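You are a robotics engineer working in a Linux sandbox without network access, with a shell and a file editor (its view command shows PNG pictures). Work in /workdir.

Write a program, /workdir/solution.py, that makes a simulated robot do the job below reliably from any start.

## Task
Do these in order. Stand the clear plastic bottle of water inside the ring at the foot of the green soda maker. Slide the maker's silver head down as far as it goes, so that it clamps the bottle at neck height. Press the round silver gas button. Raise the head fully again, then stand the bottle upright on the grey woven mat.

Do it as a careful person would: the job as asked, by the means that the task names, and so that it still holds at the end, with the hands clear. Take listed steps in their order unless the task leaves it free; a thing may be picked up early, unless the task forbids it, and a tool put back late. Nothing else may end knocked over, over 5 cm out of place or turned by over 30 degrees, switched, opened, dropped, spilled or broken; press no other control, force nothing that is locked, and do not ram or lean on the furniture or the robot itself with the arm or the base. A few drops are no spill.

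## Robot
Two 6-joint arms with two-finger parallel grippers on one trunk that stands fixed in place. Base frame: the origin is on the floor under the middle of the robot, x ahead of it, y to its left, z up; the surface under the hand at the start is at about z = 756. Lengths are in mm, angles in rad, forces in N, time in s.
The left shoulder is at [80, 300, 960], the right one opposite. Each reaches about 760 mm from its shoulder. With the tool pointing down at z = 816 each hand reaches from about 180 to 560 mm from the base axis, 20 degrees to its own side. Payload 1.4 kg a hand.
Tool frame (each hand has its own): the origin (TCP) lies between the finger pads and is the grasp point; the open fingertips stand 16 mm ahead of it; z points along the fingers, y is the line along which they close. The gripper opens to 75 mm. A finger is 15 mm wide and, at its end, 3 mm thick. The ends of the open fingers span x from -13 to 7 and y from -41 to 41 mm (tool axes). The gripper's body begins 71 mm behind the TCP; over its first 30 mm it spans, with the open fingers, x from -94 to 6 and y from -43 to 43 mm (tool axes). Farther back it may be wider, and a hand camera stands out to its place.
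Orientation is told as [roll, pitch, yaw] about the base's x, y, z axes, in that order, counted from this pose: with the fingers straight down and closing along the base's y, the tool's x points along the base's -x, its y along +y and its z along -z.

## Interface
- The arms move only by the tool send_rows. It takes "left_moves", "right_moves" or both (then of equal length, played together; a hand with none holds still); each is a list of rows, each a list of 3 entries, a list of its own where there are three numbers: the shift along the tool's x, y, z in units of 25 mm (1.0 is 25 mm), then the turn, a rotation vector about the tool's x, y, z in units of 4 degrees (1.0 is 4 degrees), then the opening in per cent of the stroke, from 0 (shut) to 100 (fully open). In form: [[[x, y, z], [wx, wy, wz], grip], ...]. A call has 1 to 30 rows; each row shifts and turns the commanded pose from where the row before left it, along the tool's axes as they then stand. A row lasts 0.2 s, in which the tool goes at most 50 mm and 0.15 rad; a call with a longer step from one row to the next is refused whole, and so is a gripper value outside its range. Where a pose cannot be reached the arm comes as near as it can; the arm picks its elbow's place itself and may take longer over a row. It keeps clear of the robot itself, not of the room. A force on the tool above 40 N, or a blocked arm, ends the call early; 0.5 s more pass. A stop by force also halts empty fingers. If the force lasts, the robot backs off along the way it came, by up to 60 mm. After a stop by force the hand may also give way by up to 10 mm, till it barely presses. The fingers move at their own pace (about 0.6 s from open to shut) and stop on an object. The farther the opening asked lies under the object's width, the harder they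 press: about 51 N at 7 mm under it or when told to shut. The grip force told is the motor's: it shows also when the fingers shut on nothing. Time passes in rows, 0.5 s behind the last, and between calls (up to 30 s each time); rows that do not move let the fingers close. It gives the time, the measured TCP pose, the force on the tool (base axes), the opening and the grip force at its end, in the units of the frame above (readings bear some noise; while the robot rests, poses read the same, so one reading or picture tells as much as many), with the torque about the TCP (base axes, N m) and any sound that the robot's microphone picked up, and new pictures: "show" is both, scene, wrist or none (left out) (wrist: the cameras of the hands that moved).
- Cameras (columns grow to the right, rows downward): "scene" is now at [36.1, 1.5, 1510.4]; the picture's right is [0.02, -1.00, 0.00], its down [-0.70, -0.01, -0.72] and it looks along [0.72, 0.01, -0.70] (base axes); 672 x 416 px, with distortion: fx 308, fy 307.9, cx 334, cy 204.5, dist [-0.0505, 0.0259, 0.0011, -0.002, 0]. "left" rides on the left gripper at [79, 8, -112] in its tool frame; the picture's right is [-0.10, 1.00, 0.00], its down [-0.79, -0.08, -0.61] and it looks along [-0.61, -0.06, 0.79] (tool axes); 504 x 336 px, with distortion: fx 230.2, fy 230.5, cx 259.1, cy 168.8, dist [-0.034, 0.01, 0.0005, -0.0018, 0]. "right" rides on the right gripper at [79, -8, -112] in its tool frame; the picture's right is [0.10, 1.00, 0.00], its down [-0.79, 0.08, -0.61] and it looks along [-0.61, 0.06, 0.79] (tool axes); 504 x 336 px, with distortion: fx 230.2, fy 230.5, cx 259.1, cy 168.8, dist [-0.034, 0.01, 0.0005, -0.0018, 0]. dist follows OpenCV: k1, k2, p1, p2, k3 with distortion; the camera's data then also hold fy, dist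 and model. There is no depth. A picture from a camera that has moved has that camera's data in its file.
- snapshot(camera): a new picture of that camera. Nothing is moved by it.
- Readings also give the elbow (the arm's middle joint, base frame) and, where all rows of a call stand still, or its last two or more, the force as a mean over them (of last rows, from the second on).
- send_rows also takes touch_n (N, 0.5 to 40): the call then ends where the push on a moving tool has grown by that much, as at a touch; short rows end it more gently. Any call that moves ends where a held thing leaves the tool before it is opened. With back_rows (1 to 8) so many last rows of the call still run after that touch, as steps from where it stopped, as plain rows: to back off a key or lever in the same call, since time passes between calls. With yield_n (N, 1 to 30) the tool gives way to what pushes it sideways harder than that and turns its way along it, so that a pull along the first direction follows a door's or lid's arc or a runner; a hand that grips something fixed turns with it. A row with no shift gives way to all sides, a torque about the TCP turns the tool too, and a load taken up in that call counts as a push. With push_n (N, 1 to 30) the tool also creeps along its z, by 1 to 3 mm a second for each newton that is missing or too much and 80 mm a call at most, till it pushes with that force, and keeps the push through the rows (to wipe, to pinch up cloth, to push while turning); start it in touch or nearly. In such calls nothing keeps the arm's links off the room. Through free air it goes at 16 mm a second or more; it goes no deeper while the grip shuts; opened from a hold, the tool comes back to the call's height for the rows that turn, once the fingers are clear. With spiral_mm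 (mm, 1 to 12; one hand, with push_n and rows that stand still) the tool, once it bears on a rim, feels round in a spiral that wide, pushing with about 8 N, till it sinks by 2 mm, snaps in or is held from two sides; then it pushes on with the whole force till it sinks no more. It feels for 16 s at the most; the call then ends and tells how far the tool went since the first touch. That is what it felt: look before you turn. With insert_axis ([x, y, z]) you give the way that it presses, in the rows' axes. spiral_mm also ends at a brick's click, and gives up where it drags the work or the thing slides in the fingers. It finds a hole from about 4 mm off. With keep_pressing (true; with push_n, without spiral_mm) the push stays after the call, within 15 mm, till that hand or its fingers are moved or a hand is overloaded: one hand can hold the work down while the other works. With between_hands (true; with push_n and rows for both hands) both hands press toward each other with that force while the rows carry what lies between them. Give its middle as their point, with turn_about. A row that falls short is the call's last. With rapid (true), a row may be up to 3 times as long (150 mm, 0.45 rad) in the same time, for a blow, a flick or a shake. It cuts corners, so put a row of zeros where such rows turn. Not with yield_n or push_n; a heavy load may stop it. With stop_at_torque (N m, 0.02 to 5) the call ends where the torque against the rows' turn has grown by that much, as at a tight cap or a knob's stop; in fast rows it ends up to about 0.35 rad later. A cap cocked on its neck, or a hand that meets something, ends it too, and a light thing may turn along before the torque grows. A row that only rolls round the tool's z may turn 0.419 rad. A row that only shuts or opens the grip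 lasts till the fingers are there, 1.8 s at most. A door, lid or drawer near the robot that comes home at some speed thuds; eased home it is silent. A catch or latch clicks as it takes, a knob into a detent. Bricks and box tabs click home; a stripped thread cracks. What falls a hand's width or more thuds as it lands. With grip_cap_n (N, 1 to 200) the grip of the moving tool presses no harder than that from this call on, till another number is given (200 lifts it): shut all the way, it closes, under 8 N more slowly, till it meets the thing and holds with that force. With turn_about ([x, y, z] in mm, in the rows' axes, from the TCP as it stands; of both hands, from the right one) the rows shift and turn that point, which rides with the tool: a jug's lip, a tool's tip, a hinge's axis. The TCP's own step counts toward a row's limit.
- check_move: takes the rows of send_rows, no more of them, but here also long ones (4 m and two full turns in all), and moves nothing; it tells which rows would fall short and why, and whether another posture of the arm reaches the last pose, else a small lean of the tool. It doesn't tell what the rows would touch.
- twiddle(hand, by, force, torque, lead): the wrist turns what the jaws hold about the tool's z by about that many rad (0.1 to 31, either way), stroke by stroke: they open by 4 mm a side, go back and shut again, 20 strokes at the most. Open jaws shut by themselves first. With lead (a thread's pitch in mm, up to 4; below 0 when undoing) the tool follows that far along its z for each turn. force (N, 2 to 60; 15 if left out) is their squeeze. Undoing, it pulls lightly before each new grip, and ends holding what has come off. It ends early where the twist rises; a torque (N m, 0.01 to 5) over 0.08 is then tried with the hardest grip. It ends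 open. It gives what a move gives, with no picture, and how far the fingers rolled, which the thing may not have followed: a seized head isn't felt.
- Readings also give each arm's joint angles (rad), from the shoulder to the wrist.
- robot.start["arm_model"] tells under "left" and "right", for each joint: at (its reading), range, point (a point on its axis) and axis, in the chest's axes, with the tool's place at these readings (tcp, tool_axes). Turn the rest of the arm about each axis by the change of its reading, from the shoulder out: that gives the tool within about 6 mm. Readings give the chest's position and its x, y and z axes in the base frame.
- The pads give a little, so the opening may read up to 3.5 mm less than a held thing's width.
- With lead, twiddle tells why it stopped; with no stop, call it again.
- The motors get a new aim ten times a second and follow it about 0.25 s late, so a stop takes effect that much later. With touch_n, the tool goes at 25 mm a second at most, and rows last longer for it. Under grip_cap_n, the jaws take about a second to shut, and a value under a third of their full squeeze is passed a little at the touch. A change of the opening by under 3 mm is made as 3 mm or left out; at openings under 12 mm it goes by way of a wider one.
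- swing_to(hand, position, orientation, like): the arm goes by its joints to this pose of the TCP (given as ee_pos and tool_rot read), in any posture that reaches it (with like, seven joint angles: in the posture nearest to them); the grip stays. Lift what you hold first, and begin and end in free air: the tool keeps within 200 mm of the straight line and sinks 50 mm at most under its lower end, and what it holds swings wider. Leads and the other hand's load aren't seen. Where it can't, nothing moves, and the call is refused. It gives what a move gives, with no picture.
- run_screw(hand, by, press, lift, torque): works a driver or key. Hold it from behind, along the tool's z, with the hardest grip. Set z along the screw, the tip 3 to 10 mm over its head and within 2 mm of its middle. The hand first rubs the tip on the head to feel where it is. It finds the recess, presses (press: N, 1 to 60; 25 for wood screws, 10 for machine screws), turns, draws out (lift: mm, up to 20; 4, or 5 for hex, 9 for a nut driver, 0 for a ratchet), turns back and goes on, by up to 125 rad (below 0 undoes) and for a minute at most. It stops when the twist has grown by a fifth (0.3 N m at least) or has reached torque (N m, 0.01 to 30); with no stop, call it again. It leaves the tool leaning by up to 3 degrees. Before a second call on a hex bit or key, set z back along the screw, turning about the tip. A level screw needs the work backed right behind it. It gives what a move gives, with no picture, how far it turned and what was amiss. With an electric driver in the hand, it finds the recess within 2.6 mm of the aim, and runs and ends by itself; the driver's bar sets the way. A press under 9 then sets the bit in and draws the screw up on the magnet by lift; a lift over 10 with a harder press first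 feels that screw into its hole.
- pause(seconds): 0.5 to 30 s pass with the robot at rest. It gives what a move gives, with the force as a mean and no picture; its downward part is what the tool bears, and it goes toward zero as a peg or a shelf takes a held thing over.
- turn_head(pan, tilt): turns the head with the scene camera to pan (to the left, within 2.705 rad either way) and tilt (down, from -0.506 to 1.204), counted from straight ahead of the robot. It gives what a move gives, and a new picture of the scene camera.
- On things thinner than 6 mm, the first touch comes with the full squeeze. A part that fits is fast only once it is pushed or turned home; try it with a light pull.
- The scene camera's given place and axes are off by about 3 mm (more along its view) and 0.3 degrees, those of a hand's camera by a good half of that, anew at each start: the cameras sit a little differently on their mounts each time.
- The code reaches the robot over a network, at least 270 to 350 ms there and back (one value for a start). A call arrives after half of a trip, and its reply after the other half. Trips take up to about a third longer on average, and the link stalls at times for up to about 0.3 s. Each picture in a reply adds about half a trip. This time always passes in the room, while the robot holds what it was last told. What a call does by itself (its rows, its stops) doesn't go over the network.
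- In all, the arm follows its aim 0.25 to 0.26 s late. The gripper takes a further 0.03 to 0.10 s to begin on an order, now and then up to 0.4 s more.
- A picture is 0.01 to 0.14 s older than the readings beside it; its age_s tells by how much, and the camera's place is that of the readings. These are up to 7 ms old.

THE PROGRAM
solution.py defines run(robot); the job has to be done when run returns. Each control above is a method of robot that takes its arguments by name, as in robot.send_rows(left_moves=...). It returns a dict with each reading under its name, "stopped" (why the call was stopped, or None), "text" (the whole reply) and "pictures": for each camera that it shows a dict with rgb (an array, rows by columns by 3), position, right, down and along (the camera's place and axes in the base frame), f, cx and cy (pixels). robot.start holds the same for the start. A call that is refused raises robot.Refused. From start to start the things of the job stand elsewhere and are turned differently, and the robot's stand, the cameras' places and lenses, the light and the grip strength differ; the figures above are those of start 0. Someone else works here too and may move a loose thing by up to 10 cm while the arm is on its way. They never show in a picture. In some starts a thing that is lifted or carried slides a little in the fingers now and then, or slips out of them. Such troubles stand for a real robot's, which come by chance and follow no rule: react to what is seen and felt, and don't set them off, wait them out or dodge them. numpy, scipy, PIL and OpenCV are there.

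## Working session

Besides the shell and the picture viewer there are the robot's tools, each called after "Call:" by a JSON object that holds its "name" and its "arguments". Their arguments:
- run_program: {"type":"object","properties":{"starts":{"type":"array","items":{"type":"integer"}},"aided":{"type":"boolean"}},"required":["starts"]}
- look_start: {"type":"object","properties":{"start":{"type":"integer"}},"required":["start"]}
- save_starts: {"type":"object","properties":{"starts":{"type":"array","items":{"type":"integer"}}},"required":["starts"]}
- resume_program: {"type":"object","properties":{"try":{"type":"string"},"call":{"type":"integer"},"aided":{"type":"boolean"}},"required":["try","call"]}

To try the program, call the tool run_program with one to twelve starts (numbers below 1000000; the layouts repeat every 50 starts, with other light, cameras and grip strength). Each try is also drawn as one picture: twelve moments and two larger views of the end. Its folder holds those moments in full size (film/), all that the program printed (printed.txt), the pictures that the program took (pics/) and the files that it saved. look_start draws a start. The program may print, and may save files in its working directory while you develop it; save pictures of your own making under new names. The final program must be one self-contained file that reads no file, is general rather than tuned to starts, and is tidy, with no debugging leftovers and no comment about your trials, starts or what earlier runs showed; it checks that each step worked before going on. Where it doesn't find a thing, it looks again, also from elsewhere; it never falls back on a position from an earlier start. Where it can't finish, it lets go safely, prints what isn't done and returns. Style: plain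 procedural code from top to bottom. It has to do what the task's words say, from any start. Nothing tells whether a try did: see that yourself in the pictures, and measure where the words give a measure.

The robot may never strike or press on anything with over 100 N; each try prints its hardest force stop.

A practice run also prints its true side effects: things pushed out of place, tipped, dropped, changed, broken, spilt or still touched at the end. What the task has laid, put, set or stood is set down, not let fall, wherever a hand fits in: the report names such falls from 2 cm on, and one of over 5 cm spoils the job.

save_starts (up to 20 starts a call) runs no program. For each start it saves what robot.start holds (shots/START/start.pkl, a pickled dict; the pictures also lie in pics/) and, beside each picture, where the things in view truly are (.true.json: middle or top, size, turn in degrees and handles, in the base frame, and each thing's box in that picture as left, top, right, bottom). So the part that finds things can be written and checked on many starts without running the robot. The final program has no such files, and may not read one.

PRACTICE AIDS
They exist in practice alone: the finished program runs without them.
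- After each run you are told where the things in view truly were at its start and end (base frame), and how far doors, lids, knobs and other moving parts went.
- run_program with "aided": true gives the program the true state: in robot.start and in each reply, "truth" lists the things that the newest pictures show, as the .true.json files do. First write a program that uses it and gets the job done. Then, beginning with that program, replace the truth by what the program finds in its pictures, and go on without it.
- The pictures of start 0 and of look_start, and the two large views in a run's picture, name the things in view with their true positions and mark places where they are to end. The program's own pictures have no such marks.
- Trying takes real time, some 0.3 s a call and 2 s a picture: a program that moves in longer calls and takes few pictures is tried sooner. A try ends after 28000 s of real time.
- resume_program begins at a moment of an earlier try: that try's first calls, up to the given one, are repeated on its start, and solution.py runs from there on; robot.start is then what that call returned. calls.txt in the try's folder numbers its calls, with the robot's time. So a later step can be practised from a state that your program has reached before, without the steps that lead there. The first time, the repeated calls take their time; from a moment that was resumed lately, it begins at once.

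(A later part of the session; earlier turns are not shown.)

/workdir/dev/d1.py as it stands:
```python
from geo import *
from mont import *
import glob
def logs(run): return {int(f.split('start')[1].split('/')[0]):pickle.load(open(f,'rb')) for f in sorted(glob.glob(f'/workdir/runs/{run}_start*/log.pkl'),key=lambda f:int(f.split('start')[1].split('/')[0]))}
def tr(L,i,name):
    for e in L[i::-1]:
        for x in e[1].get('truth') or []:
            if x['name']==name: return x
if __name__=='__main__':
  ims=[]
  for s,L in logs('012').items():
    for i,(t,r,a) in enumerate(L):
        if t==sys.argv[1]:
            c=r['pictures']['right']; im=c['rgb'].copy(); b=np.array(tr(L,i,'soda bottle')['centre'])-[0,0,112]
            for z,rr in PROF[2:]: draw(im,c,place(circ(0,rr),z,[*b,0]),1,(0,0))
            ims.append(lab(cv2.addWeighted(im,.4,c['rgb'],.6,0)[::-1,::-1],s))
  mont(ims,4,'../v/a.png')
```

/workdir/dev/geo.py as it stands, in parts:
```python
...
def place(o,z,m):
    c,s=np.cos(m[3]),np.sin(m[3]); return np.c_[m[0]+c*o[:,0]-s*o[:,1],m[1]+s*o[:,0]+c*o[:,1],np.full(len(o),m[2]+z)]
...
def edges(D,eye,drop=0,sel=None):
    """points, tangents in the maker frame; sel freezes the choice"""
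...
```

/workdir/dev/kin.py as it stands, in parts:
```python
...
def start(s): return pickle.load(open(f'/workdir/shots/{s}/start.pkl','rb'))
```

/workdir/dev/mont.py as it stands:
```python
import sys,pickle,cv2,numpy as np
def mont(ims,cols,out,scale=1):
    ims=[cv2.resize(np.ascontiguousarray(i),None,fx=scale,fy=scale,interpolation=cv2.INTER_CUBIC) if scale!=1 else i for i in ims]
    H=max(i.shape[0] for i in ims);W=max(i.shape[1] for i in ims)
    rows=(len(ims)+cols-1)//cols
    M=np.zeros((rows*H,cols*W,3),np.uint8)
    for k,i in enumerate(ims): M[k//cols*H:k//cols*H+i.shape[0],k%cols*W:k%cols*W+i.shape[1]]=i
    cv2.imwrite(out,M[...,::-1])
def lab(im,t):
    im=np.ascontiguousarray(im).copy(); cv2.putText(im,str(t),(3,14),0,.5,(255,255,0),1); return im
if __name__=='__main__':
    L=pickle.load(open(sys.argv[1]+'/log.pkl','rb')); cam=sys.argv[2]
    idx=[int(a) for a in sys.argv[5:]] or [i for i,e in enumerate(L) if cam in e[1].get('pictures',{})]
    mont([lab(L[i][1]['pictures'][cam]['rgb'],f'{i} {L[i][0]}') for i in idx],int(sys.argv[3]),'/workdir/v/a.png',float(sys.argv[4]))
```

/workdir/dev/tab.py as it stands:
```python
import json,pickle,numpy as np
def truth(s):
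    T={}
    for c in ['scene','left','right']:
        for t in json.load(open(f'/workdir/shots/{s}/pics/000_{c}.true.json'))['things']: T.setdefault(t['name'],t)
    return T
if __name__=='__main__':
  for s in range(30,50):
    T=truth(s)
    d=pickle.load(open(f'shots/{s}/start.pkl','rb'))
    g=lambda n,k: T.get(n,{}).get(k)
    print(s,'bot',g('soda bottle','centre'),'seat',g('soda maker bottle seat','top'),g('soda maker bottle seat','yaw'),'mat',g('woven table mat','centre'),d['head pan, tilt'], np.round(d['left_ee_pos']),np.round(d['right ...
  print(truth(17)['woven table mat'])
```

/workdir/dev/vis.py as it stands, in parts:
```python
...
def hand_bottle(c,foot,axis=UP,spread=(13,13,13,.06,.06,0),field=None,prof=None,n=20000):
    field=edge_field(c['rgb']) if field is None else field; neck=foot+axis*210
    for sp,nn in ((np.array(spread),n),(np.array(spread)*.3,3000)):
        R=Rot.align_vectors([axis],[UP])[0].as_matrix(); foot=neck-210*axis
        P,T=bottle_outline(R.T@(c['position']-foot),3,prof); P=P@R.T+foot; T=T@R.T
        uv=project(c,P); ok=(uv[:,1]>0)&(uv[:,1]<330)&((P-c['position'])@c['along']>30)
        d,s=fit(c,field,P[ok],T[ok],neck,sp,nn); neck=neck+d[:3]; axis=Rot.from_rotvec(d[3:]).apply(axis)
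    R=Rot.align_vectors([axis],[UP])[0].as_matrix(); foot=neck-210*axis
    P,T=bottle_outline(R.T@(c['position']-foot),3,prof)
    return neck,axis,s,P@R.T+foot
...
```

View /workdir/v/a.png

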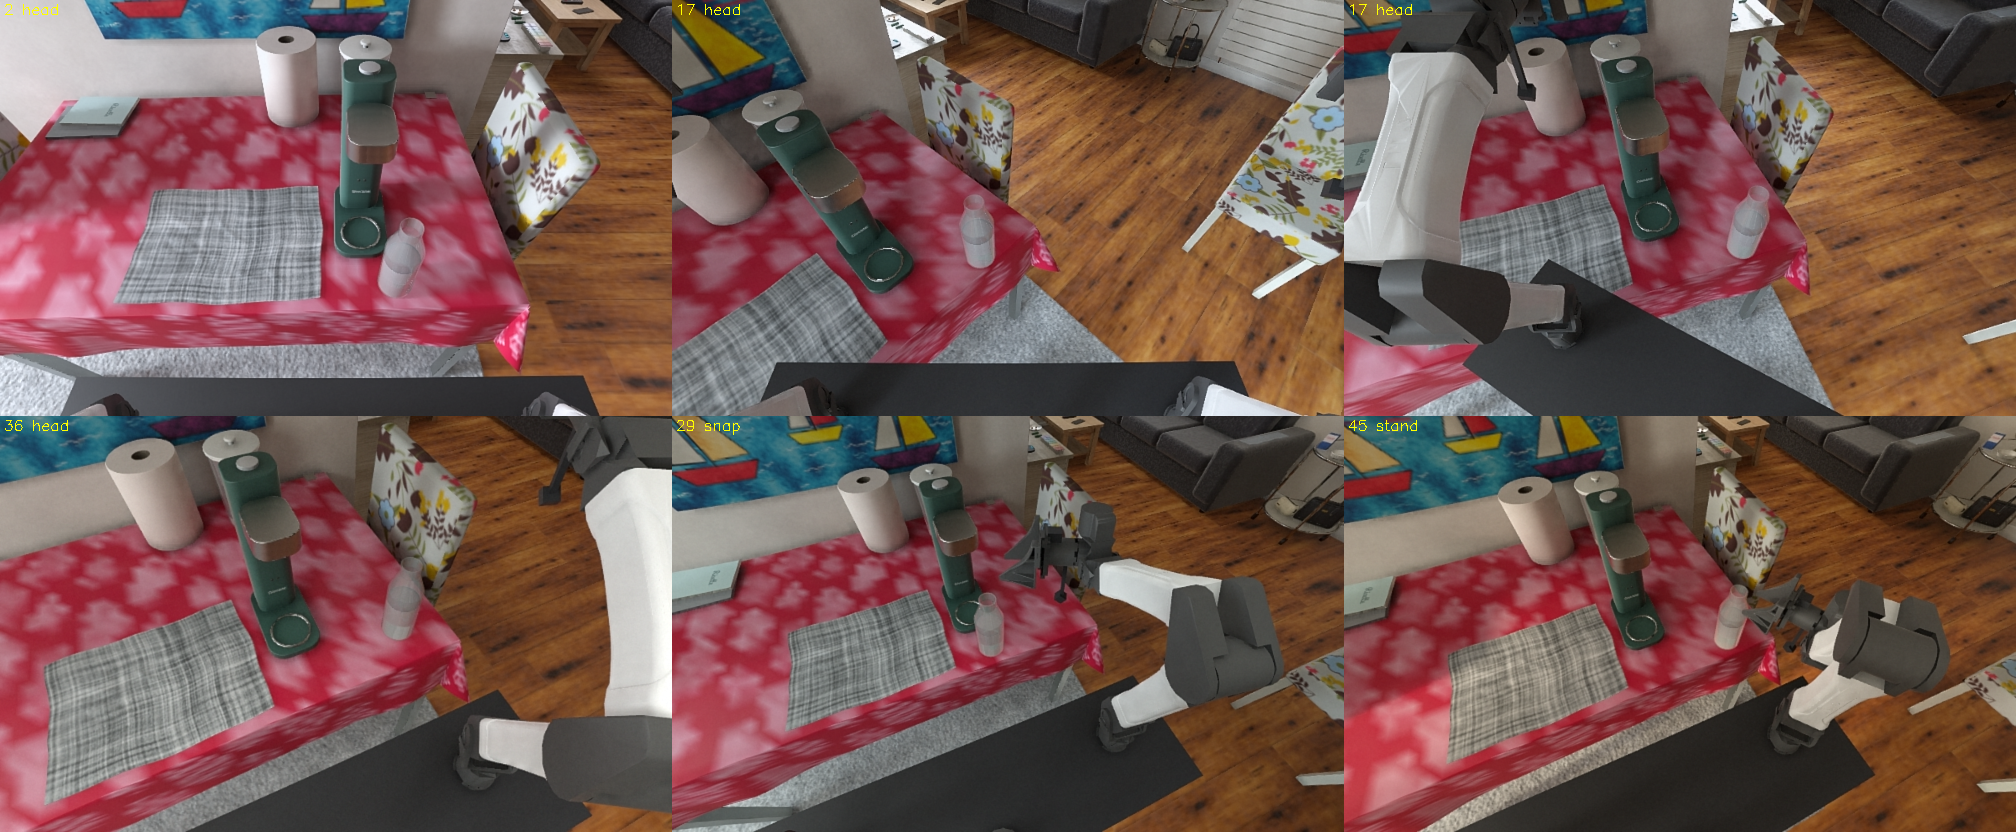

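```bash
mkdir -p /workdir/src; cd /workdir/src; cat > a_head.py <<'E'
"""Fizz a bottle of water in the soda maker, then stand it on the mat.

The head camera finds the maker, the bottle and the mat by fitting outlines to picture edges.
The same fit in a hand's camera tells where that hand truly is, as its readings are off.
Lengths are in mm, angles in rad, forces in N.
"""
import warnings

import cv2
import numpy as np
from scipy.ndimage import gaussian_filter
from scipy.spatial.transform import Rotation

UP = np.array([0.0, 0.0, 1.0])
DEG = np.pi / 180
RNG = np.random.default_rng(0)
TABLE = 756.5

# The maker in its own frame: origin in the middle of the ring, x toward the column.
# Each part is a rounded block: middle x, half length, half width, corner radius, bottom, top.
FOOT = (53, 115, 65, 42, -20, 0)
COLUMN = (118, 44.5, 50, 28.5, 0, 370)
HEAD = (12.5, 60, 44.5, 30, 286, 329.5)
BUTTON = (118, 19.5, 19.5, 19.4, 370, 377)
HEAD_TRAVEL = 58
SEAT = TABLE - FOOT[4]

# The bottle's wall from the bottom up: height, radius.
BOTTLE = ((2, 40), (150, 40), (199, 22), (225, 21.7))
NECK = 211

E
cat > b_see.py <<'E'

# ---------------------------------------------------------------- pictures

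def turn_by(vector):
    return Rotation.from_rotvec(vector).as_matrix()


def heading(azimuth):
    return np.array([np.cos(azimuth), np.sin(azimuth), 0.0])


def project(picture, points):
    d = points - picture["position"]
    depth = np.maximum(d @ picture["along"], 1e-3)
    x = np.clip(d @ picture["right"] / depth, -2, 2)
    y = np.clip(d @ picture["down"] / depth, -2, 2)
    k1, k2, p1, p2, k3 = picture["dist"]
    r = x * x + y * y
    s = 1 + r * (k1 + r * (k2 + r * k3))
    u = picture["cx"] + picture["f"] * (x * s + 2 * p1 * x * y + p2 * (r + 2 * x * x))
    v = picture["cy"] + picture["fy"] * (y * s + 2 * p2 * x * y + p1 * (r + 2 * y * y))
    return np.stack([u, v], -1).astype(np.float32)


def values_at(picture, image, points):
    """The image's values at a two-dimensional array of points, zero outside the picture."""
    return cv2.remap(image.astype(np.float32), project(picture, points), None, cv2.INTER_LINEAR)


def level_grid(z, step):
    """Points that cover the robot's reach at one height."""
    x, y = np.meshgrid(np.arange(100, 900, step), np.arange(-700, 800, step))
    return np.dstack([x, y, np.full(x.shape, z)]).astype(float)


def colours(picture):
    return gaussian_filter(picture["rgb"].astype(np.float32), (0.7, 0.7, 0)).transpose(2, 0, 1)


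def saturation(picture):
    rgb = colours(picture)
    return (rgb.max(0) - rgb.min(0)) / (rgb.max(0) + 10)


def edge_field(picture, blur=0.8, glints=1):
    """Edge directions as doubled-angle vectors, near length one however faint the edge is.
    Highlights narrower than glints pixels are left out."""
    red, green, blue = picture["rgb"].astype(np.float32).transpose(2, 0, 1)
    grey = cv2.morphologyEx(gaussian_filter((red + green + blue) / 3, 0.4), cv2.MORPH_OPEN, np.ones((1, glints)))
    field = 0
    for layers in ([grey], [red - green, (red + green) / 2 - blue]):
        slopes = [gaussian_filter(a, blur, (0, 1)) + 1j * gaussian_filter(a, blur, (1, 0)) for a in layers]
        energy = sum(np.abs(s) ** 2 for s in slopes).astype(np.float32)
        field = field + sum(s * s for s in slopes) / (cv2.dilate(energy, np.ones((3, 3))) + 3 * np.median(energy) + 1e-6)
    return np.dstack([field.real, field.imag]).astype(np.float32) / 2


def fit_outline(picture, field, outline, pivot, spread, samples=4000, kept=120):
    """Shift an outline (rows of point and tangent) and turn it about the pivot till it lies on edges.
    spread holds the likely size of the shift and turn. Returns shift, rotation and score."""
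    pixels = project(picture, outline[:, :3])
    outline = outline[((pixels > 0) & (pixels < field.shape[1::-1])).all(1)]
    if len(outline) < 20:
        return np.zeros(3), np.eye(3), 0.0
    along = project(picture, outline[:, :3] + outline[:, 3:]) - project(picture, outline[:, :3])
    doubled = 2 * np.arctan2(along[:, 0], -along[:, 1])
    normals = np.c_[np.cos(doubled), np.sin(doubled)].ravel() / len(outline)

    def scores(tries):
        moves = tries * spread
        points = (outline[:, :3] - pivot) @ turn_by(-moves[:, 3:]) + pivot + moves[:, None, :3]
        return values_at(picture, field, points).reshape(len(tries), -1) @ normals - 0.003 * (tries ** 2).sum(1)

    tries = RNG.normal(size=(samples, 6)) * np.greater(spread, 0)
    score = np.concatenate([scores(part) for part in np.array_split(tries, samples // 2000 + 1)])
    best = np.argsort(-score)[:kept]
    tries, score = tries[best], score[best]
    for generation in range(60):
        apart = tries[RNG.integers(kept, size=kept)] - tries[RNG.integers(kept, size=kept)]
        if generation < 30:
            step = 0.1 * (RNG.normal(size=tries.shape) * np.greater(spread, 0) + apart)
        else:
            step = tries[np.argsort(-score)[RNG.integers(kept // 10, size=kept)]] - tries + 0.6 * apart
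        fresh = tries + step * RNG.random((kept, 1)) ** 0.5
        fresh_score = scores(fresh)
        better = fresh_score > score
        tries[better], score[better] = fresh[better], fresh_score[better]
    move = tries[score.argmax()] * spread
    return move[:3], turn_by(move[3:]), score.max()


# ---------------------------------------------------------------- outlines

def placed(outline, origin, rotation):
    return np.c_[outline[:, :3] @ rotation.T + origin, outline[:, 3:] @ rotation.T]


def block_rim(block, step):
    """Evenly spaced points round a block, with their tangents."""
    middle, length, width, radius = block[:4]
    a = np.linspace(0, 2 * np.pi, 81) + 0.01
    x = middle + np.sign(np.cos(a)) * (length - radius) + radius * np.cos(a)
    y = np.sign(np.sin(a)) * (width - radius) + radius * np.sin(a)
    way = np.r_[0, np.cumsum(np.hypot(np.diff(x), np.diff(y)))]
    at = np.arange(0, way[-1], step)
    rim, ahead = (np.c_[np.interp(s, way, x), np.interp(s, way, y)] for s in (at, at + 1))
    return rim, ahead - rim


def inside_block(block, points):
    middle, length, width, radius, bottom, top = block
    corner = np.abs(points[..., :2] - [middle, 0]) - [length - radius, width - radius]
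    within = np.linalg.norm(np.maximum(corner, 0), axis=-1) < radius - 1
    return within & (points[..., 2] > bottom + 1) & (points[..., 2] < top - 1)


def maker_outline(eye, maker, parts=(FOOT, COLUMN, HEAD, BUTTON), step=7):
    """The edges of these parts of the maker that can be seen from the eye."""
    rotation = turn_by(UP * maker["yaw"])
    eye = (eye - maker["seat"]) @ rotation
    blocks = {block: block for block in (FOOT, COLUMN, BUTTON)}
    blocks[HEAD] = HEAD[:4] + (HEAD[4] - maker["drop"], HEAD[5] - maker["drop"])
    rows = []
    for part in parts:
        middle, bottom, top = blocks[part][0], *blocks[part][4:]
        rim, tangents = block_rim(part, step)
        for z in (top,) if part in (COLUMN, BUTTON) else (top, bottom):
            rows += [[*point, z, *tangent, 0] for point, tangent in zip(rim, tangents)]
        rim = block_rim(part, 1)[0]
        bearing = np.angle((rim - eye[:2]) @ [1, 1j] / complex(middle - eye[0], -eye[1]))
        for side in (rim[bearing.argmin()], rim[bearing.argmax()]):
            rows += [[*side, z, 0, 0, 1] for z in np.arange(bottom + step / 2, top, step)]
    rows = np.array(rows)
    to_eye = eye - rows[:, :3]
    to_eye /= np.linalg.norm(to_eye, axis=1, keepdims=True)
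    rays = rows[:, None, :3] + to_eye[:, None] * np.geomspace(3, 450, 60)[:, None]
    hidden = np.any([inside_block(block, rays).any(1) for block in blocks.values()], 0)
    return placed(rows[~hidden], maker["seat"], rotation)


def bottle_outline(eye, foot, axis=UP, up_to=225, step=4):
    """The bottle's outline as seen from the eye, as far as a height on it."""
    rotation = turn_by(np.cross(UP, axis))
    eye = (eye - foot) @ rotation
    facing, distance = np.arctan2(eye[1], eye[0]), np.hypot(eye[0], eye[1])
    rows = []
    for (z0, r0), (z1, r1) in zip(BOTTLE, BOTTLE[1:]):
        slope = (r1 - r0) / (z1 - z0)
        grazing = (r0 + slope * (eye[2] - z0)) / distance
        for side in (-1, 1) if abs(grazing) < 1 else ():
            out = heading(facing + side * np.arccos(grazing))
            rows += [[*(out * (r0 + slope * (z - z0)) + UP * z), *(out * slope + UP)]
                     for z in np.arange(z0 + step / 2, z1, step)]
    for (z, radius), span in ((BOTTLE[0], 1.5), (BOTTLE[-1], np.pi)):
        rows += [[*(heading(a) * radius + UP * z), *heading(a + np.pi / 2)]
                 for a in facing + np.linspace(-span, span, int(2.5 * span * radius / step))]
    rows = np.array(rows)
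    return placed(rows[rows[:, 2] <= up_to], foot, rotation)


# ---------------------------------------------------------------- finding things with the head camera

def fit_maker(picture, field, maker, reach, parts=(FOOT, COLUMN, HEAD, BUTTON)):
    """The maker's place within about reach of a guess, and the fit's score."""
    outline = maker_outline(picture["position"], maker, parts)
    shift, rotation, score = fit_outline(picture, field, outline, maker["seat"], [reach, reach, 0, 0, 0, reach / 100])
    return dict(maker, seat=maker["seat"] + shift, yaw=maker["yaw"] + np.arctan2(rotation[1, 0], rotation[0, 0])), score


def find_maker(picture, drop):
    """Start from the near end of each large green patch. None if no patch fits."""
    red, green, blue = colours(picture)
    grid = level_grid(TABLE + 10, 4)
    mask = values_at(picture, (green - np.maximum(red, 0.9 * blue)) / (green + red + 20), grid) > 0.04
    count, labels, stats, _ = cv2.connectedComponentsWithStats(cv2.morphologyEx(mask.astype(np.uint8), cv2.MORPH_OPEN, np.ones((3, 3))))
    field, fits = edge_field(picture), []
    for label in [k for k in range(1, count) if stats[k, cv2.CC_STAT_AREA] > 400]:
        away = grid[labels == label] - picture["position"]
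        distance = np.hypot(away[:, 0], away[:, 1])
        front = away[distance < distance.min() + 25].mean(0)
        bearing = np.arctan2(front[1], front[0])
        seat = np.r_[(picture["position"] + front + 50 * heading(bearing))[:2], SEAT]
        for yaw in bearing + np.array([-25, 0, 25]) * DEG:
            fits.append(fit_maker(picture, field, dict(seat=seat, yaw=yaw, drop=drop), 15))
    if not fits:
        return None
    maker, score = fit_maker(picture, field, max(fits, key=lambda fit: fit[1])[0], 4)
    print("maker score", score)  #DBG
    return maker if score > 0.25 else None


def head_drop(picture, maker):
    """How far the maker's head stands below its highest place."""
    field, fits = edge_field(picture), []
    maker = fit_maker(picture, field, maker, 2, (FOOT, COLUMN, BUTTON))[0]
    for drop in np.linspace(0, HEAD_TRAVEL, 4):
        outline = maker_outline(picture["position"], dict(maker, drop=drop), (HEAD,), 3)
        shift, _, score = fit_outline(picture, field, outline, maker["seat"], [0, 0, 10, 0, 0, 0], 500, 30)
        fits.append((score, drop - shift[2]))
    return max(fits)[1]


def fit_bottle(picture, field, foot, reach, lean=0.0, axis=UP, up_to=225):
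    """The bottle's foot and axis near a guess, and the fit's score. The foot's height is taken as known."""
    outline = bottle_outline(picture["position"], foot, axis, up_to)
    shift, rotation, score = fit_outline(picture, field, outline, foot, [reach, reach, 0, lean, lean, 0], 3000, 60)
    return foot + shift, rotation @ axis, score


def find_bottle(picture, near=None):
    """Where the bottle stands on the table: a pale shape of its width, with its outline. None if nowhere."""
    grid = level_grid(TABLE, 8)
    away = (grid - picture["position"]) * [1, 1, 0]
    away /= np.linalg.norm(away, axis=2, keepdims=True)
    across = np.cross(UP, away)
    colour = np.minimum(saturation(picture), 0.45)
    inside = np.mean([values_at(picture, colour, grid + UP * z + across * w) for z in (0, 50, 100, 150) for w in (-25, 0, 25)], 0)
    outside = np.mean([values_at(picture, colour, grid + UP * z + across * w) for z in (0, 50, 100, 150) for w in (-54, 54)]
                      + [values_at(picture, colour, grid - away * 58)] * 3, 0)
    paler = (outside - inside).astype(np.float32)
    if near is not None:
        paler[np.linalg.norm((grid - near)[..., :2], axis=2) > 160] = -1
    peaks = (paler == cv2.dilate(paler, np.ones((7, 7)))) & (paler > 0.04)
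    field = edge_field(picture)
    fits = [fit_bottle(picture, field, foot, 12) for foot in grid[peaks][np.argsort(-paler[peaks])[:6]]]
    print("bottle scores", np.round(sorted(f[2] for f in fits)[::-1], 2))  #DBG
    foot, _, score = max(fits, key=lambda fit: fit[2], default=(None, None, 0))
    return foot if score > 0.3 else None


def find_mat(picture):
    """Points on the grey woven patch within the tablecloth, and how far each lies from its edge. None if there is none."""
    red, green, blue = colours(picture)
    grey = picture["rgb"].astype(np.float32).mean(2)
    weave = gaussian_filter(np.abs(gaussian_filter(grey, 0.7) - gaussian_filter(grey, 2)) / (grey + 20), 2.5)
    grid = level_grid(TABLE + 3, 4)
    cloth = values_at(picture, (red > 1.4 * green + 10) & (blue > 0.9 * green), grid) > 0.5
    cloth = cv2.morphologyEx(cloth.astype(np.uint8), cv2.MORPH_OPEN, np.ones((5, 5)))
    if not cloth.any():
        return None
    table = cv2.fillConvexPoly(np.zeros_like(cloth), cv2.convexHull(cv2.findNonZero(cloth)), 1)
    woven = (values_at(picture, (saturation(picture) < 0.25) & (weave > 0.012), grid) > 0.5) & (table > 0)
    woven = cv2.morphologyEx(woven.astype(np.uint8), cv2.MORPH_CLOSE, np.ones((3, 3)))
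    depth = 4 * cv2.distanceTransform(np.pad(woven, 1), cv2.DIST_L2, 5)[1:-1, 1:-1]
    if depth.max() < 65:
        return None
    labels = cv2.connectedComponents((depth > 50).astype(np.uint8))[1]
    on_mat = labels == labels.flat[depth.argmax()]
    return grid[on_mat], depth[on_mat]

E
cat > ../dev/s1.py <<'E'
from d1 import *
from tab import truth
import time,io,contextlib
exec(open('../src/a_head.py').read()+open('../src/b_see.py').read())
np.set_printoptions(precision=2,suppress=True)
cases=[]
for s,L in logs('012').items():
    for i in (7,8,10):
        if 'scene' in L[i][1].get('pictures',{}): cases.append((f'{s}:{i}',L[i][1]['pictures']['scene'],truth(s)))
if len(sys.argv)>1: cases=[(str(s),start(s)['pictures']['scene'],truth(s)) for s in range(50)]
for name,c,T in cases:
    t0=time.time(); o=io.StringIO()
    with contextlib.redirect_stdout(o): m=find_maker(c,0.8); b=find_bottle(c); mat=find_mat(c)
    st=T['soda maker bottle seat']; out=[name]
    if m: out+=[(m['seat']-st['top'])[:2].round(1),round(m['yaw']/DEG-st['yaw']-90,1),'drop',round(head_drop(c,m),1)]
    else: out+=['NO MAKER']
    out+=['B',(b-T['soda bottle']['centre'])[:2].round(1) if b is not None else 'NONE']
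    if mat:
        C=np.array(T['woven table mat']['corners'],np.float32)[:,:2]; d=np.array([cv2.pointPolygonTest(C,(float(p[0]),float(p[1])),True) for p in mat[0]])
        out+=['M',int(mat[1].max()),int((d-mat[1]).min())]
    else: out+=['NO MAT']
    x=o.getvalue().split('\n'); print(*out,'|',x[0][12:16],x[-2][13:25],f'{time.time()-t0:.0f}s')
E
cd ../dev; python s1.py
```

```text
Traceback (most recent call last):
  File "/workdir/dev/s1.py", line 19, in <module>
    C=np.array(T['woven table mat']['corners'],np.float32)[:,:2]; d=np.array([cv2.pointPolygonTest(C,(float(p[0]),float(p[1])),True) for p in mat[0]])
                                                                              ~~~~~~~~~~~~~~~~~~~~^^^^^^^^^^^^^^^^^^^^^^^^^^^^^^^^^^
cv2.error: OpenCV(4.12.0) /io/opencv/modules/imgproc/src/geometry.cpp:105: error: (-215:Assertion failed) total >= 0 && (depth == CV_32S || depth == CV_32F) in function 'pointPolygonTest'
```

```bash
cd /workdir; ls -la . src dev; cat src/a_head.py; cat src/b_see.py
```

```text
.:
total 48
drwxr-xr-x  9 agent agent 4096 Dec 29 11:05 .
drwxr-xr-x 22 root  root  4096 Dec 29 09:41 ..
drwxr-xr-x  2 agent agent 4096 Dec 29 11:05 dev
drwxr-xr-x  2 agent agent 4096 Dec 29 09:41 pics
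drwxr-xr-x 22 agent agent 4096 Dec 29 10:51 runs
drwxr-xr-x 52 agent agent 4096 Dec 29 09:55 shots
-rw-r--r--  1 agent agent 8495 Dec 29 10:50 solution.py
drwxr-xr-x  2 agent agent 4096 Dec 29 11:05 src
drwxr-xr-x  3 agent agent 4096 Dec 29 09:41 start0
drwxr-xr-x  2 agent agent 4096 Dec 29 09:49 v

dev:
total 32096
drwxr-xr-x 2 agent agent     4096 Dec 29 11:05 .
drwxr-xr-x 9 agent agent     4096 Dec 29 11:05 ..
-rw-r--r-- 1 agent agent      808 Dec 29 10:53 d1.py
-rw-r--r-- 1 agent agent      505 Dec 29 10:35 errs.py
-rw-r--r-- 1 agent agent 14383211 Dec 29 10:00 fit1.pkl
-rw-r--r-- 1 agent agent     4105 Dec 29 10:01 geo.py
-rw-r--r-- 1 agent agent 18333845 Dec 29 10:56 gt12.pkl
-rw-r--r-- 1 agent agent     2743 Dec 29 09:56 kin.py
-rw-r--r-- 1 agent agent      916 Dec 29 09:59 mont.py
-rw-r--r-- 1 agent agent     2373 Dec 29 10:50 p1.py
-rw-r--r-- 1 agent agent     1240 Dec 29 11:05 s1.py
-rw-r--r-- 1 agent agent      946 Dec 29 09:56 t1.py
-rw-r--r-- 1 agent agent      544 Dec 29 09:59 t2.py
-rw-r--r-- 1 agent agent     3219 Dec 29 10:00 t3.py
-rw-r--r-- 1 agent agent     1004 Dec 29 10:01 t4.py
-rw-r--r-- 1 agent agent      765 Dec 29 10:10 t5.py
-rw-r--r-- 1 agent agent     1122 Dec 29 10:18 t6.py
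-rw-r--r-- 1 agent agent     2178 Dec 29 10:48 t7.py
-rw-r--r-- 1 agent agent     1447 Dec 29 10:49 t8.py
-rw-r--r-- 1 agent agent      647 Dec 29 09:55 tab.py
-rw-r--r-- 1 agent agent     2208 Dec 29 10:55 v2.py
-rw-r--r-- 1 agent agent      602 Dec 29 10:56 v3.py
-rw-r--r-- 1 agent agent     1198 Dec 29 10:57 v4.py
-rw-r--r-- 1 agent agent     1194 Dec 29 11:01 v5.py
-rw-r--r-- 1 agent agent      436 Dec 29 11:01 v6.py
-rw-r--r-- 1 agent agent     4258 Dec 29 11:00 vis.py
-rw-r--r-- 1 agent agent     1254 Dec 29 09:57 x1.py
-rw-r--r-- 1 agent agent     1246 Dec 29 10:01 x2.py
-rw-r--r-- 1 agent agent     1443 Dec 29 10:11 x3.py
-rw-r--r-- 1 agent agent      556 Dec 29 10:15 x4.py
-rw-r--r-- 1 agent agent     1245 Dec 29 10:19 x5.py
-rw-r--r-- 1 agent agent     1126 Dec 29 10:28 x6.py
-rw-r--r-- 1 agent agent      576 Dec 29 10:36 x7.py
-rw-r--r-- 1 agent agent     6122 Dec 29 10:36 xlib.py

src:
total 28
drwxr-xr-x 2 agent agent  4096 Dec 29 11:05 .
drwxr-xr-x 9 agent agent  4096 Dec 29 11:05 ..
-rw-r--r-- 1 agent agent  1034 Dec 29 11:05 a_head.py
-rw-r--r-- 1 agent agent 12864 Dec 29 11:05 b_see.py
"""Fizz a bottle of water in the soda maker, then stand it on the mat.

The head camera finds the maker, the bottle and the mat by fitting outlines to picture edges.
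The same fit in a hand's camera tells where that hand truly is, as its readings are off.
Lengths are in mm, angles in rad, forces in N.
"""
import warnings

import cv2
import numpy as np
from scipy.ndimage import gaussian_filter
from scipy.spatial.transform import Rotation

UP = np.array([0.0, 0.0, 1.0])
DEG = np.pi / 180
RNG = np.random.default_rng(0)
TABLE = 756.5

# The maker in its own frame: origin in the middle of the ring, x toward the column.
# Each part is a rounded block: middle x, half length, half width, corner radius, bottom, top.
FOOT = (53, 115, 65, 42, -20, 0)
COLUMN = (118, 44.5, 50, 28.5, 0, 370)
HEAD = (12.5, 60, 44.5, 30, 286, 329.5)
BUTTON = (118, 19.5, 19.5, 19.4, 370, 377)
HEAD_TRAVEL = 58
SEAT = TABLE - FOOT[4]

# The bottle's wall from the bottom up: height, radius.
BOTTLE = ((2, 40), (150, 40), (199, 22), (225, 21.7))
NECK = 211


# ---------------------------------------------------------------- pictures

def turn_by(vector):
    return Rotation.from_rotvec(vector).as_matrix()


def heading(azimuth):
    return np.array([np.cos(azimuth), np.sin(azimuth), 0.0])


def project(picture, points):
    d = points - picture["position"]
    depth = np.maximum(d @ picture["along"], 1e-3)
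    x = np.clip(d @ picture["right"] / depth, -2, 2)
    y = np.clip(d @ picture["down"] / depth, -2, 2)
    k1, k2, p1, p2, k3 = picture["dist"]
    r = x * x + y * y
    s = 1 + r * (k1 + r * (k2 + r * k3))
    u = picture["cx"] + picture["f"] * (x * s + 2 * p1 * x * y + p2 * (r + 2 * x * x))
    v = picture["cy"] + picture["fy"] * (y * s + 2 * p2 * x * y + p1 * (r + 2 * y * y))
    return np.stack([u, v], -1).astype(np.float32)


def values_at(picture, image, points):
    """The image's values at a two-dimensional array of points, zero outside the picture."""
    return cv2.remap(image.astype(np.float32), project(picture, points), None, cv2.INTER_LINEAR)


def level_grid(z, step):
    """Points that cover the robot's reach at one height."""
    x, y = np.meshgrid(np.arange(100, 900, step), np.arange(-700, 800, step))
    return np.dstack([x, y, np.full(x.shape, z)]).astype(float)


def colours(picture):
    return gaussian_filter(picture["rgb"].astype(np.float32), (0.7, 0.7, 0)).transpose(2, 0, 1)


def saturation(picture):
    rgb = colours(picture)
    return (rgb.max(0) - rgb.min(0)) / (rgb.max(0) + 10)


def edge_field(picture, blur=0.8, glints=1):
    """Edge directions as doubled-angle vectors, near length one however faint the edge is.
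    Highlights narrower than glints pixels are left out."""
    red, green, blue = picture["rgb"].astype(np.float32).transpose(2, 0, 1)
    grey = cv2.morphologyEx(gaussian_filter((red + green + blue) / 3, 0.4), cv2.MORPH_OPEN, np.ones((1, glints)))
    field = 0
    for layers in ([grey], [red - green, (red + green) / 2 - blue]):
        slopes = [gaussian_filter(a, blur, (0, 1)) + 1j * gaussian_filter(a, blur, (1, 0)) for a in layers]
        energy = sum(np.abs(s) ** 2 for s in slopes).astype(np.float32)
        field = field + sum(s * s for s in slopes) / (cv2.dilate(energy, np.ones((3, 3))) + 3 * np.median(energy) + 1e-6)
    return np.dstack([field.real, field.imag]).astype(np.float32) / 2


def fit_outline(picture, field, outline, pivot, spread, samples=4000, kept=120):
    """Shift an outline (rows of point and tangent) and turn it about the pivot till it lies on edges.
    spread holds the likely size of the shift and turn. Returns shift, rotation and score."""
    pixels = project(picture, outline[:, :3])
    outline = outline[((pixels > 0) & (pixels < field.shape[1::-1])).all(1)]
    if len(outline) < 20:
        return np.zeros(3), np.eye(3), 0.0
    along = project(picture, outline[:, :3] + outline[:, 3:]) - project(picture, outline[:, :3])
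    doubled = 2 * np.arctan2(along[:, 0], -along[:, 1])
    normals = np.c_[np.cos(doubled), np.sin(doubled)].ravel() / len(outline)

    def scores(tries):
        moves = tries * spread
        points = (outline[:, :3] - pivot) @ turn_by(-moves[:, 3:]) + pivot + moves[:, None, :3]
        return values_at(picture, field, points).reshape(len(tries), -1) @ normals - 0.003 * (tries ** 2).sum(1)

    tries = RNG.normal(size=(samples, 6)) * np.greater(spread, 0)
    score = np.concatenate([scores(part) for part in np.array_split(tries, samples // 2000 + 1)])
    best = np.argsort(-score)[:kept]
    tries, score = tries[best], score[best]
    for generation in range(60):
        apart = tries[RNG.integers(kept, size=kept)] - tries[RNG.integers(kept, size=kept)]
        if generation < 30:
            step = 0.1 * (RNG.normal(size=tries.shape) * np.greater(spread, 0) + apart)
        else:
            step = tries[np.argsort(-score)[RNG.integers(kept // 10, size=kept)]] - tries + 0.6 * apart
        fresh = tries + step * RNG.random((kept, 1)) ** 0.5
        fresh_score = scores(fresh)
        better = fresh_score > score
        tries[better], score[better] = fresh[better], fresh_score[better]
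    move = tries[score.argmax()] * spread
    return move[:3], turn_by(move[3:]), score.max()


# ---------------------------------------------------------------- outlines

def placed(outline, origin, rotation):
    return np.c_[outline[:, :3] @ rotation.T + origin, outline[:, 3:] @ rotation.T]


def block_rim(block, step):
    """Evenly spaced points round a block, with their tangents."""
    middle, length, width, radius = block[:4]
    a = np.linspace(0, 2 * np.pi, 81) + 0.01
    x = middle + np.sign(np.cos(a)) * (length - radius) + radius * np.cos(a)
    y = np.sign(np.sin(a)) * (width - radius) + radius * np.sin(a)
    way = np.r_[0, np.cumsum(np.hypot(np.diff(x), np.diff(y)))]
    at = np.arange(0, way[-1], step)
    rim, ahead = (np.c_[np.interp(s, way, x), np.interp(s, way, y)] for s in (at, at + 1))
    return rim, ahead - rim


def inside_block(block, points):
    middle, length, width, radius, bottom, top = block
    corner = np.abs(points[..., :2] - [middle, 0]) - [length - radius, width - radius]
    within = np.linalg.norm(np.maximum(corner, 0), axis=-1) < radius - 1
    return within & (points[..., 2] > bottom + 1) & (points[..., 2] < top - 1)


def maker_outline(eye, maker, parts=(FOOT, COLUMN, HEAD, BUTTON), step=7):
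    """The edges of these parts of the maker that can be seen from the eye."""
    rotation = turn_by(UP * maker["yaw"])
    eye = (eye - maker["seat"]) @ rotation
    blocks = {block: block for block in (FOOT, COLUMN, BUTTON)}
    blocks[HEAD] = HEAD[:4] + (HEAD[4] - maker["drop"], HEAD[5] - maker["drop"])
    rows = []
    for part in parts:
        middle, bottom, top = blocks[part][0], *blocks[part][4:]
        rim, tangents = block_rim(part, step)
        for z in (top,) if part in (COLUMN, BUTTON) else (top, bottom):
            rows += [[*point, z, *tangent, 0] for point, tangent in zip(rim, tangents)]
        rim = block_rim(part, 1)[0]
        bearing = np.angle((rim - eye[:2]) @ [1, 1j] / complex(middle - eye[0], -eye[1]))
        for side in (rim[bearing.argmin()], rim[bearing.argmax()]):
            rows += [[*side, z, 0, 0, 1] for z in np.arange(bottom + step / 2, top, step)]
    rows = np.array(rows)
    to_eye = eye - rows[:, :3]
    to_eye /= np.linalg.norm(to_eye, axis=1, keepdims=True)
    rays = rows[:, None, :3] + to_eye[:, None] * np.geomspace(3, 450, 60)[:, None]
    hidden = np.any([inside_block(block, rays).any(1) for block in blocks.values()], 0)
    return placed(rows[~hidden], maker["seat"], rotation)


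def bottle_outline(eye, foot, axis=UP, up_to=225, step=4):
    """The bottle's outline as seen from the eye, as far as a height on it."""
    rotation = turn_by(np.cross(UP, axis))
    eye = (eye - foot) @ rotation
    facing, distance = np.arctan2(eye[1], eye[0]), np.hypot(eye[0], eye[1])
    rows = []
    for (z0, r0), (z1, r1) in zip(BOTTLE, BOTTLE[1:]):
        slope = (r1 - r0) / (z1 - z0)
        grazing = (r0 + slope * (eye[2] - z0)) / distance
        for side in (-1, 1) if abs(grazing) < 1 else ():
            out = heading(facing + side * np.arccos(grazing))
            rows += [[*(out * (r0 + slope * (z - z0)) + UP * z), *(out * slope + UP)]
                     for z in np.arange(z0 + step / 2, z1, step)]
    for (z, radius), span in ((BOTTLE[0], 1.5), (BOTTLE[-1], np.pi)):
        rows += [[*(heading(a) * radius + UP * z), *heading(a + np.pi / 2)]
                 for a in facing + np.linspace(-span, span, int(2.5 * span * radius / step))]
    rows = np.array(rows)
    return placed(rows[rows[:, 2] <= up_to], foot, rotation)


# ---------------------------------------------------------------- finding things with the head camera

def fit_maker(picture, field, maker, reach, parts=(FOOT, COLUMN, HEAD, BUTTON)):
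    """The maker's place within about reach of a guess, and the fit's score."""
    outline = maker_outline(picture["position"], maker, parts)
    shift, rotation, score = fit_outline(picture, field, outline, maker["seat"], [reach, reach, 0, 0, 0, reach / 100])
    return dict(maker, seat=maker["seat"] + shift, yaw=maker["yaw"] + np.arctan2(rotation[1, 0], rotation[0, 0])), score


def find_maker(picture, drop):
    """Start from the near end of each large green patch. None if no patch fits."""
    red, green, blue = colours(picture)
    grid = level_grid(TABLE + 10, 4)
    mask = values_at(picture, (green - np.maximum(red, 0.9 * blue)) / (green + red + 20), grid) > 0.04
    count, labels, stats, _ = cv2.connectedComponentsWithStats(cv2.morphologyEx(mask.astype(np.uint8), cv2.MORPH_OPEN, np.ones((3, 3))))
    field, fits = edge_field(picture), []
    for label in [k for k in range(1, count) if stats[k, cv2.CC_STAT_AREA] > 400]:
        away = grid[labels == label] - picture["position"]
        distance = np.hypot(away[:, 0], away[:, 1])
        front = away[distance < distance.min() + 25].mean(0)
        bearing = np.arctan2(front[1], front[0])
        seat = np.r_[(picture["position"] + front + 50 * heading(bearing))[:2], SEAT]
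        for yaw in bearing + np.array([-25, 0, 25]) * DEG:
            fits.append(fit_maker(picture, field, dict(seat=seat, yaw=yaw, drop=drop), 15))
    if not fits:
        return None
    maker, score = fit_maker(picture, field, max(fits, key=lambda fit: fit[1])[0], 4)
    print("maker score", score)  #DBG
    return maker if score > 0.25 else None


def head_drop(picture, maker):
    """How far the maker's head stands below its highest place."""
    field, fits = edge_field(picture), []
    maker = fit_maker(picture, field, maker, 2, (FOOT, COLUMN, BUTTON))[0]
    for drop in np.linspace(0, HEAD_TRAVEL, 4):
        outline = maker_outline(picture["position"], dict(maker, drop=drop), (HEAD,), 3)
        shift, _, score = fit_outline(picture, field, outline, maker["seat"], [0, 0, 10, 0, 0, 0], 500, 30)
        fits.append((score, drop - shift[2]))
    return max(fits)[1]


def fit_bottle(picture, field, foot, reach, lean=0.0, axis=UP, up_to=225):
    """The bottle's foot and axis near a guess, and the fit's score. The foot's height is taken as known."""
    outline = bottle_outline(picture["position"], foot, axis, up_to)
    shift, rotation, score = fit_outline(picture, field, outline, foot, [reach, reach, 0, lean, lean, 0], 3000, 60)
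    return foot + shift, rotation @ axis, score


def find_bottle(picture, near=None):
    """Where the bottle stands on the table: a pale shape of its width, with its outline. None if nowhere."""
    grid = level_grid(TABLE, 8)
    away = (grid - picture["position"]) * [1, 1, 0]
    away /= np.linalg.norm(away, axis=2, keepdims=True)
    across = np.cross(UP, away)
    colour = np.minimum(saturation(picture), 0.45)
    inside = np.mean([values_at(picture, colour, grid + UP * z + across * w) for z in (0, 50, 100, 150) for w in (-25, 0, 25)], 0)
    outside = np.mean([values_at(picture, colour, grid + UP * z + across * w) for z in (0, 50, 100, 150) for w in (-54, 54)]
                      + [values_at(picture, colour, grid - away * 58)] * 3, 0)
    paler = (outside - inside).astype(np.float32)
    if near is not None:
        paler[np.linalg.norm((grid - near)[..., :2], axis=2) > 160] = -1
    peaks = (paler == cv2.dilate(paler, np.ones((7, 7)))) & (paler > 0.04)
    field = edge_field(picture)
    fits = [fit_bottle(picture, field, foot, 12) for foot in grid[peaks][np.argsort(-paler[peaks])[:6]]]
    print("bottle scores", np.round(sorted(f[2] for f in fits)[::-1], 2))  #DBG
    foot, _, score = max(fits, key=lambda fit: fit[2], default=(None, None, 0))
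    return foot if score > 0.3 else None


def find_mat(picture):
    """Points on the grey woven patch within the tablecloth, and how far each lies from its edge. None if there is none."""
    red, green, blue = colours(picture)
    grey = picture["rgb"].astype(np.float32).mean(2)
    weave = gaussian_filter(np.abs(gaussian_filter(grey, 0.7) - gaussian_filter(grey, 2)) / (grey + 20), 2.5)
    grid = level_grid(TABLE + 3, 4)
    cloth = values_at(picture, (red > 1.4 * green + 10) & (blue > 0.9 * green), grid) > 0.5
    cloth = cv2.morphologyEx(cloth.astype(np.uint8), cv2.MORPH_OPEN, np.ones((5, 5)))
    if not cloth.any():
        return None
    table = cv2.fillConvexPoly(np.zeros_like(cloth), cv2.convexHull(cv2.findNonZero(cloth)), 1)
    woven = (values_at(picture, (saturation(picture) < 0.25) & (weave > 0.012), grid) > 0.5) & (table > 0)
    woven = cv2.morphologyEx(woven.astype(np.uint8), cv2.MORPH_CLOSE, np.ones((3, 3)))
    depth = 4 * cv2.distanceTransform(np.pad(woven, 1), cv2.DIST_L2, 5)[1:-1, 1:-1]
    if depth.max() < 65:
        return None
    labels = cv2.connectedComponents((depth > 50).astype(np.uint8))[1]
    on_mat = labels == labels.flat[depth.argmax()]
    return grid[on_mat], depth[on_mat]
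```

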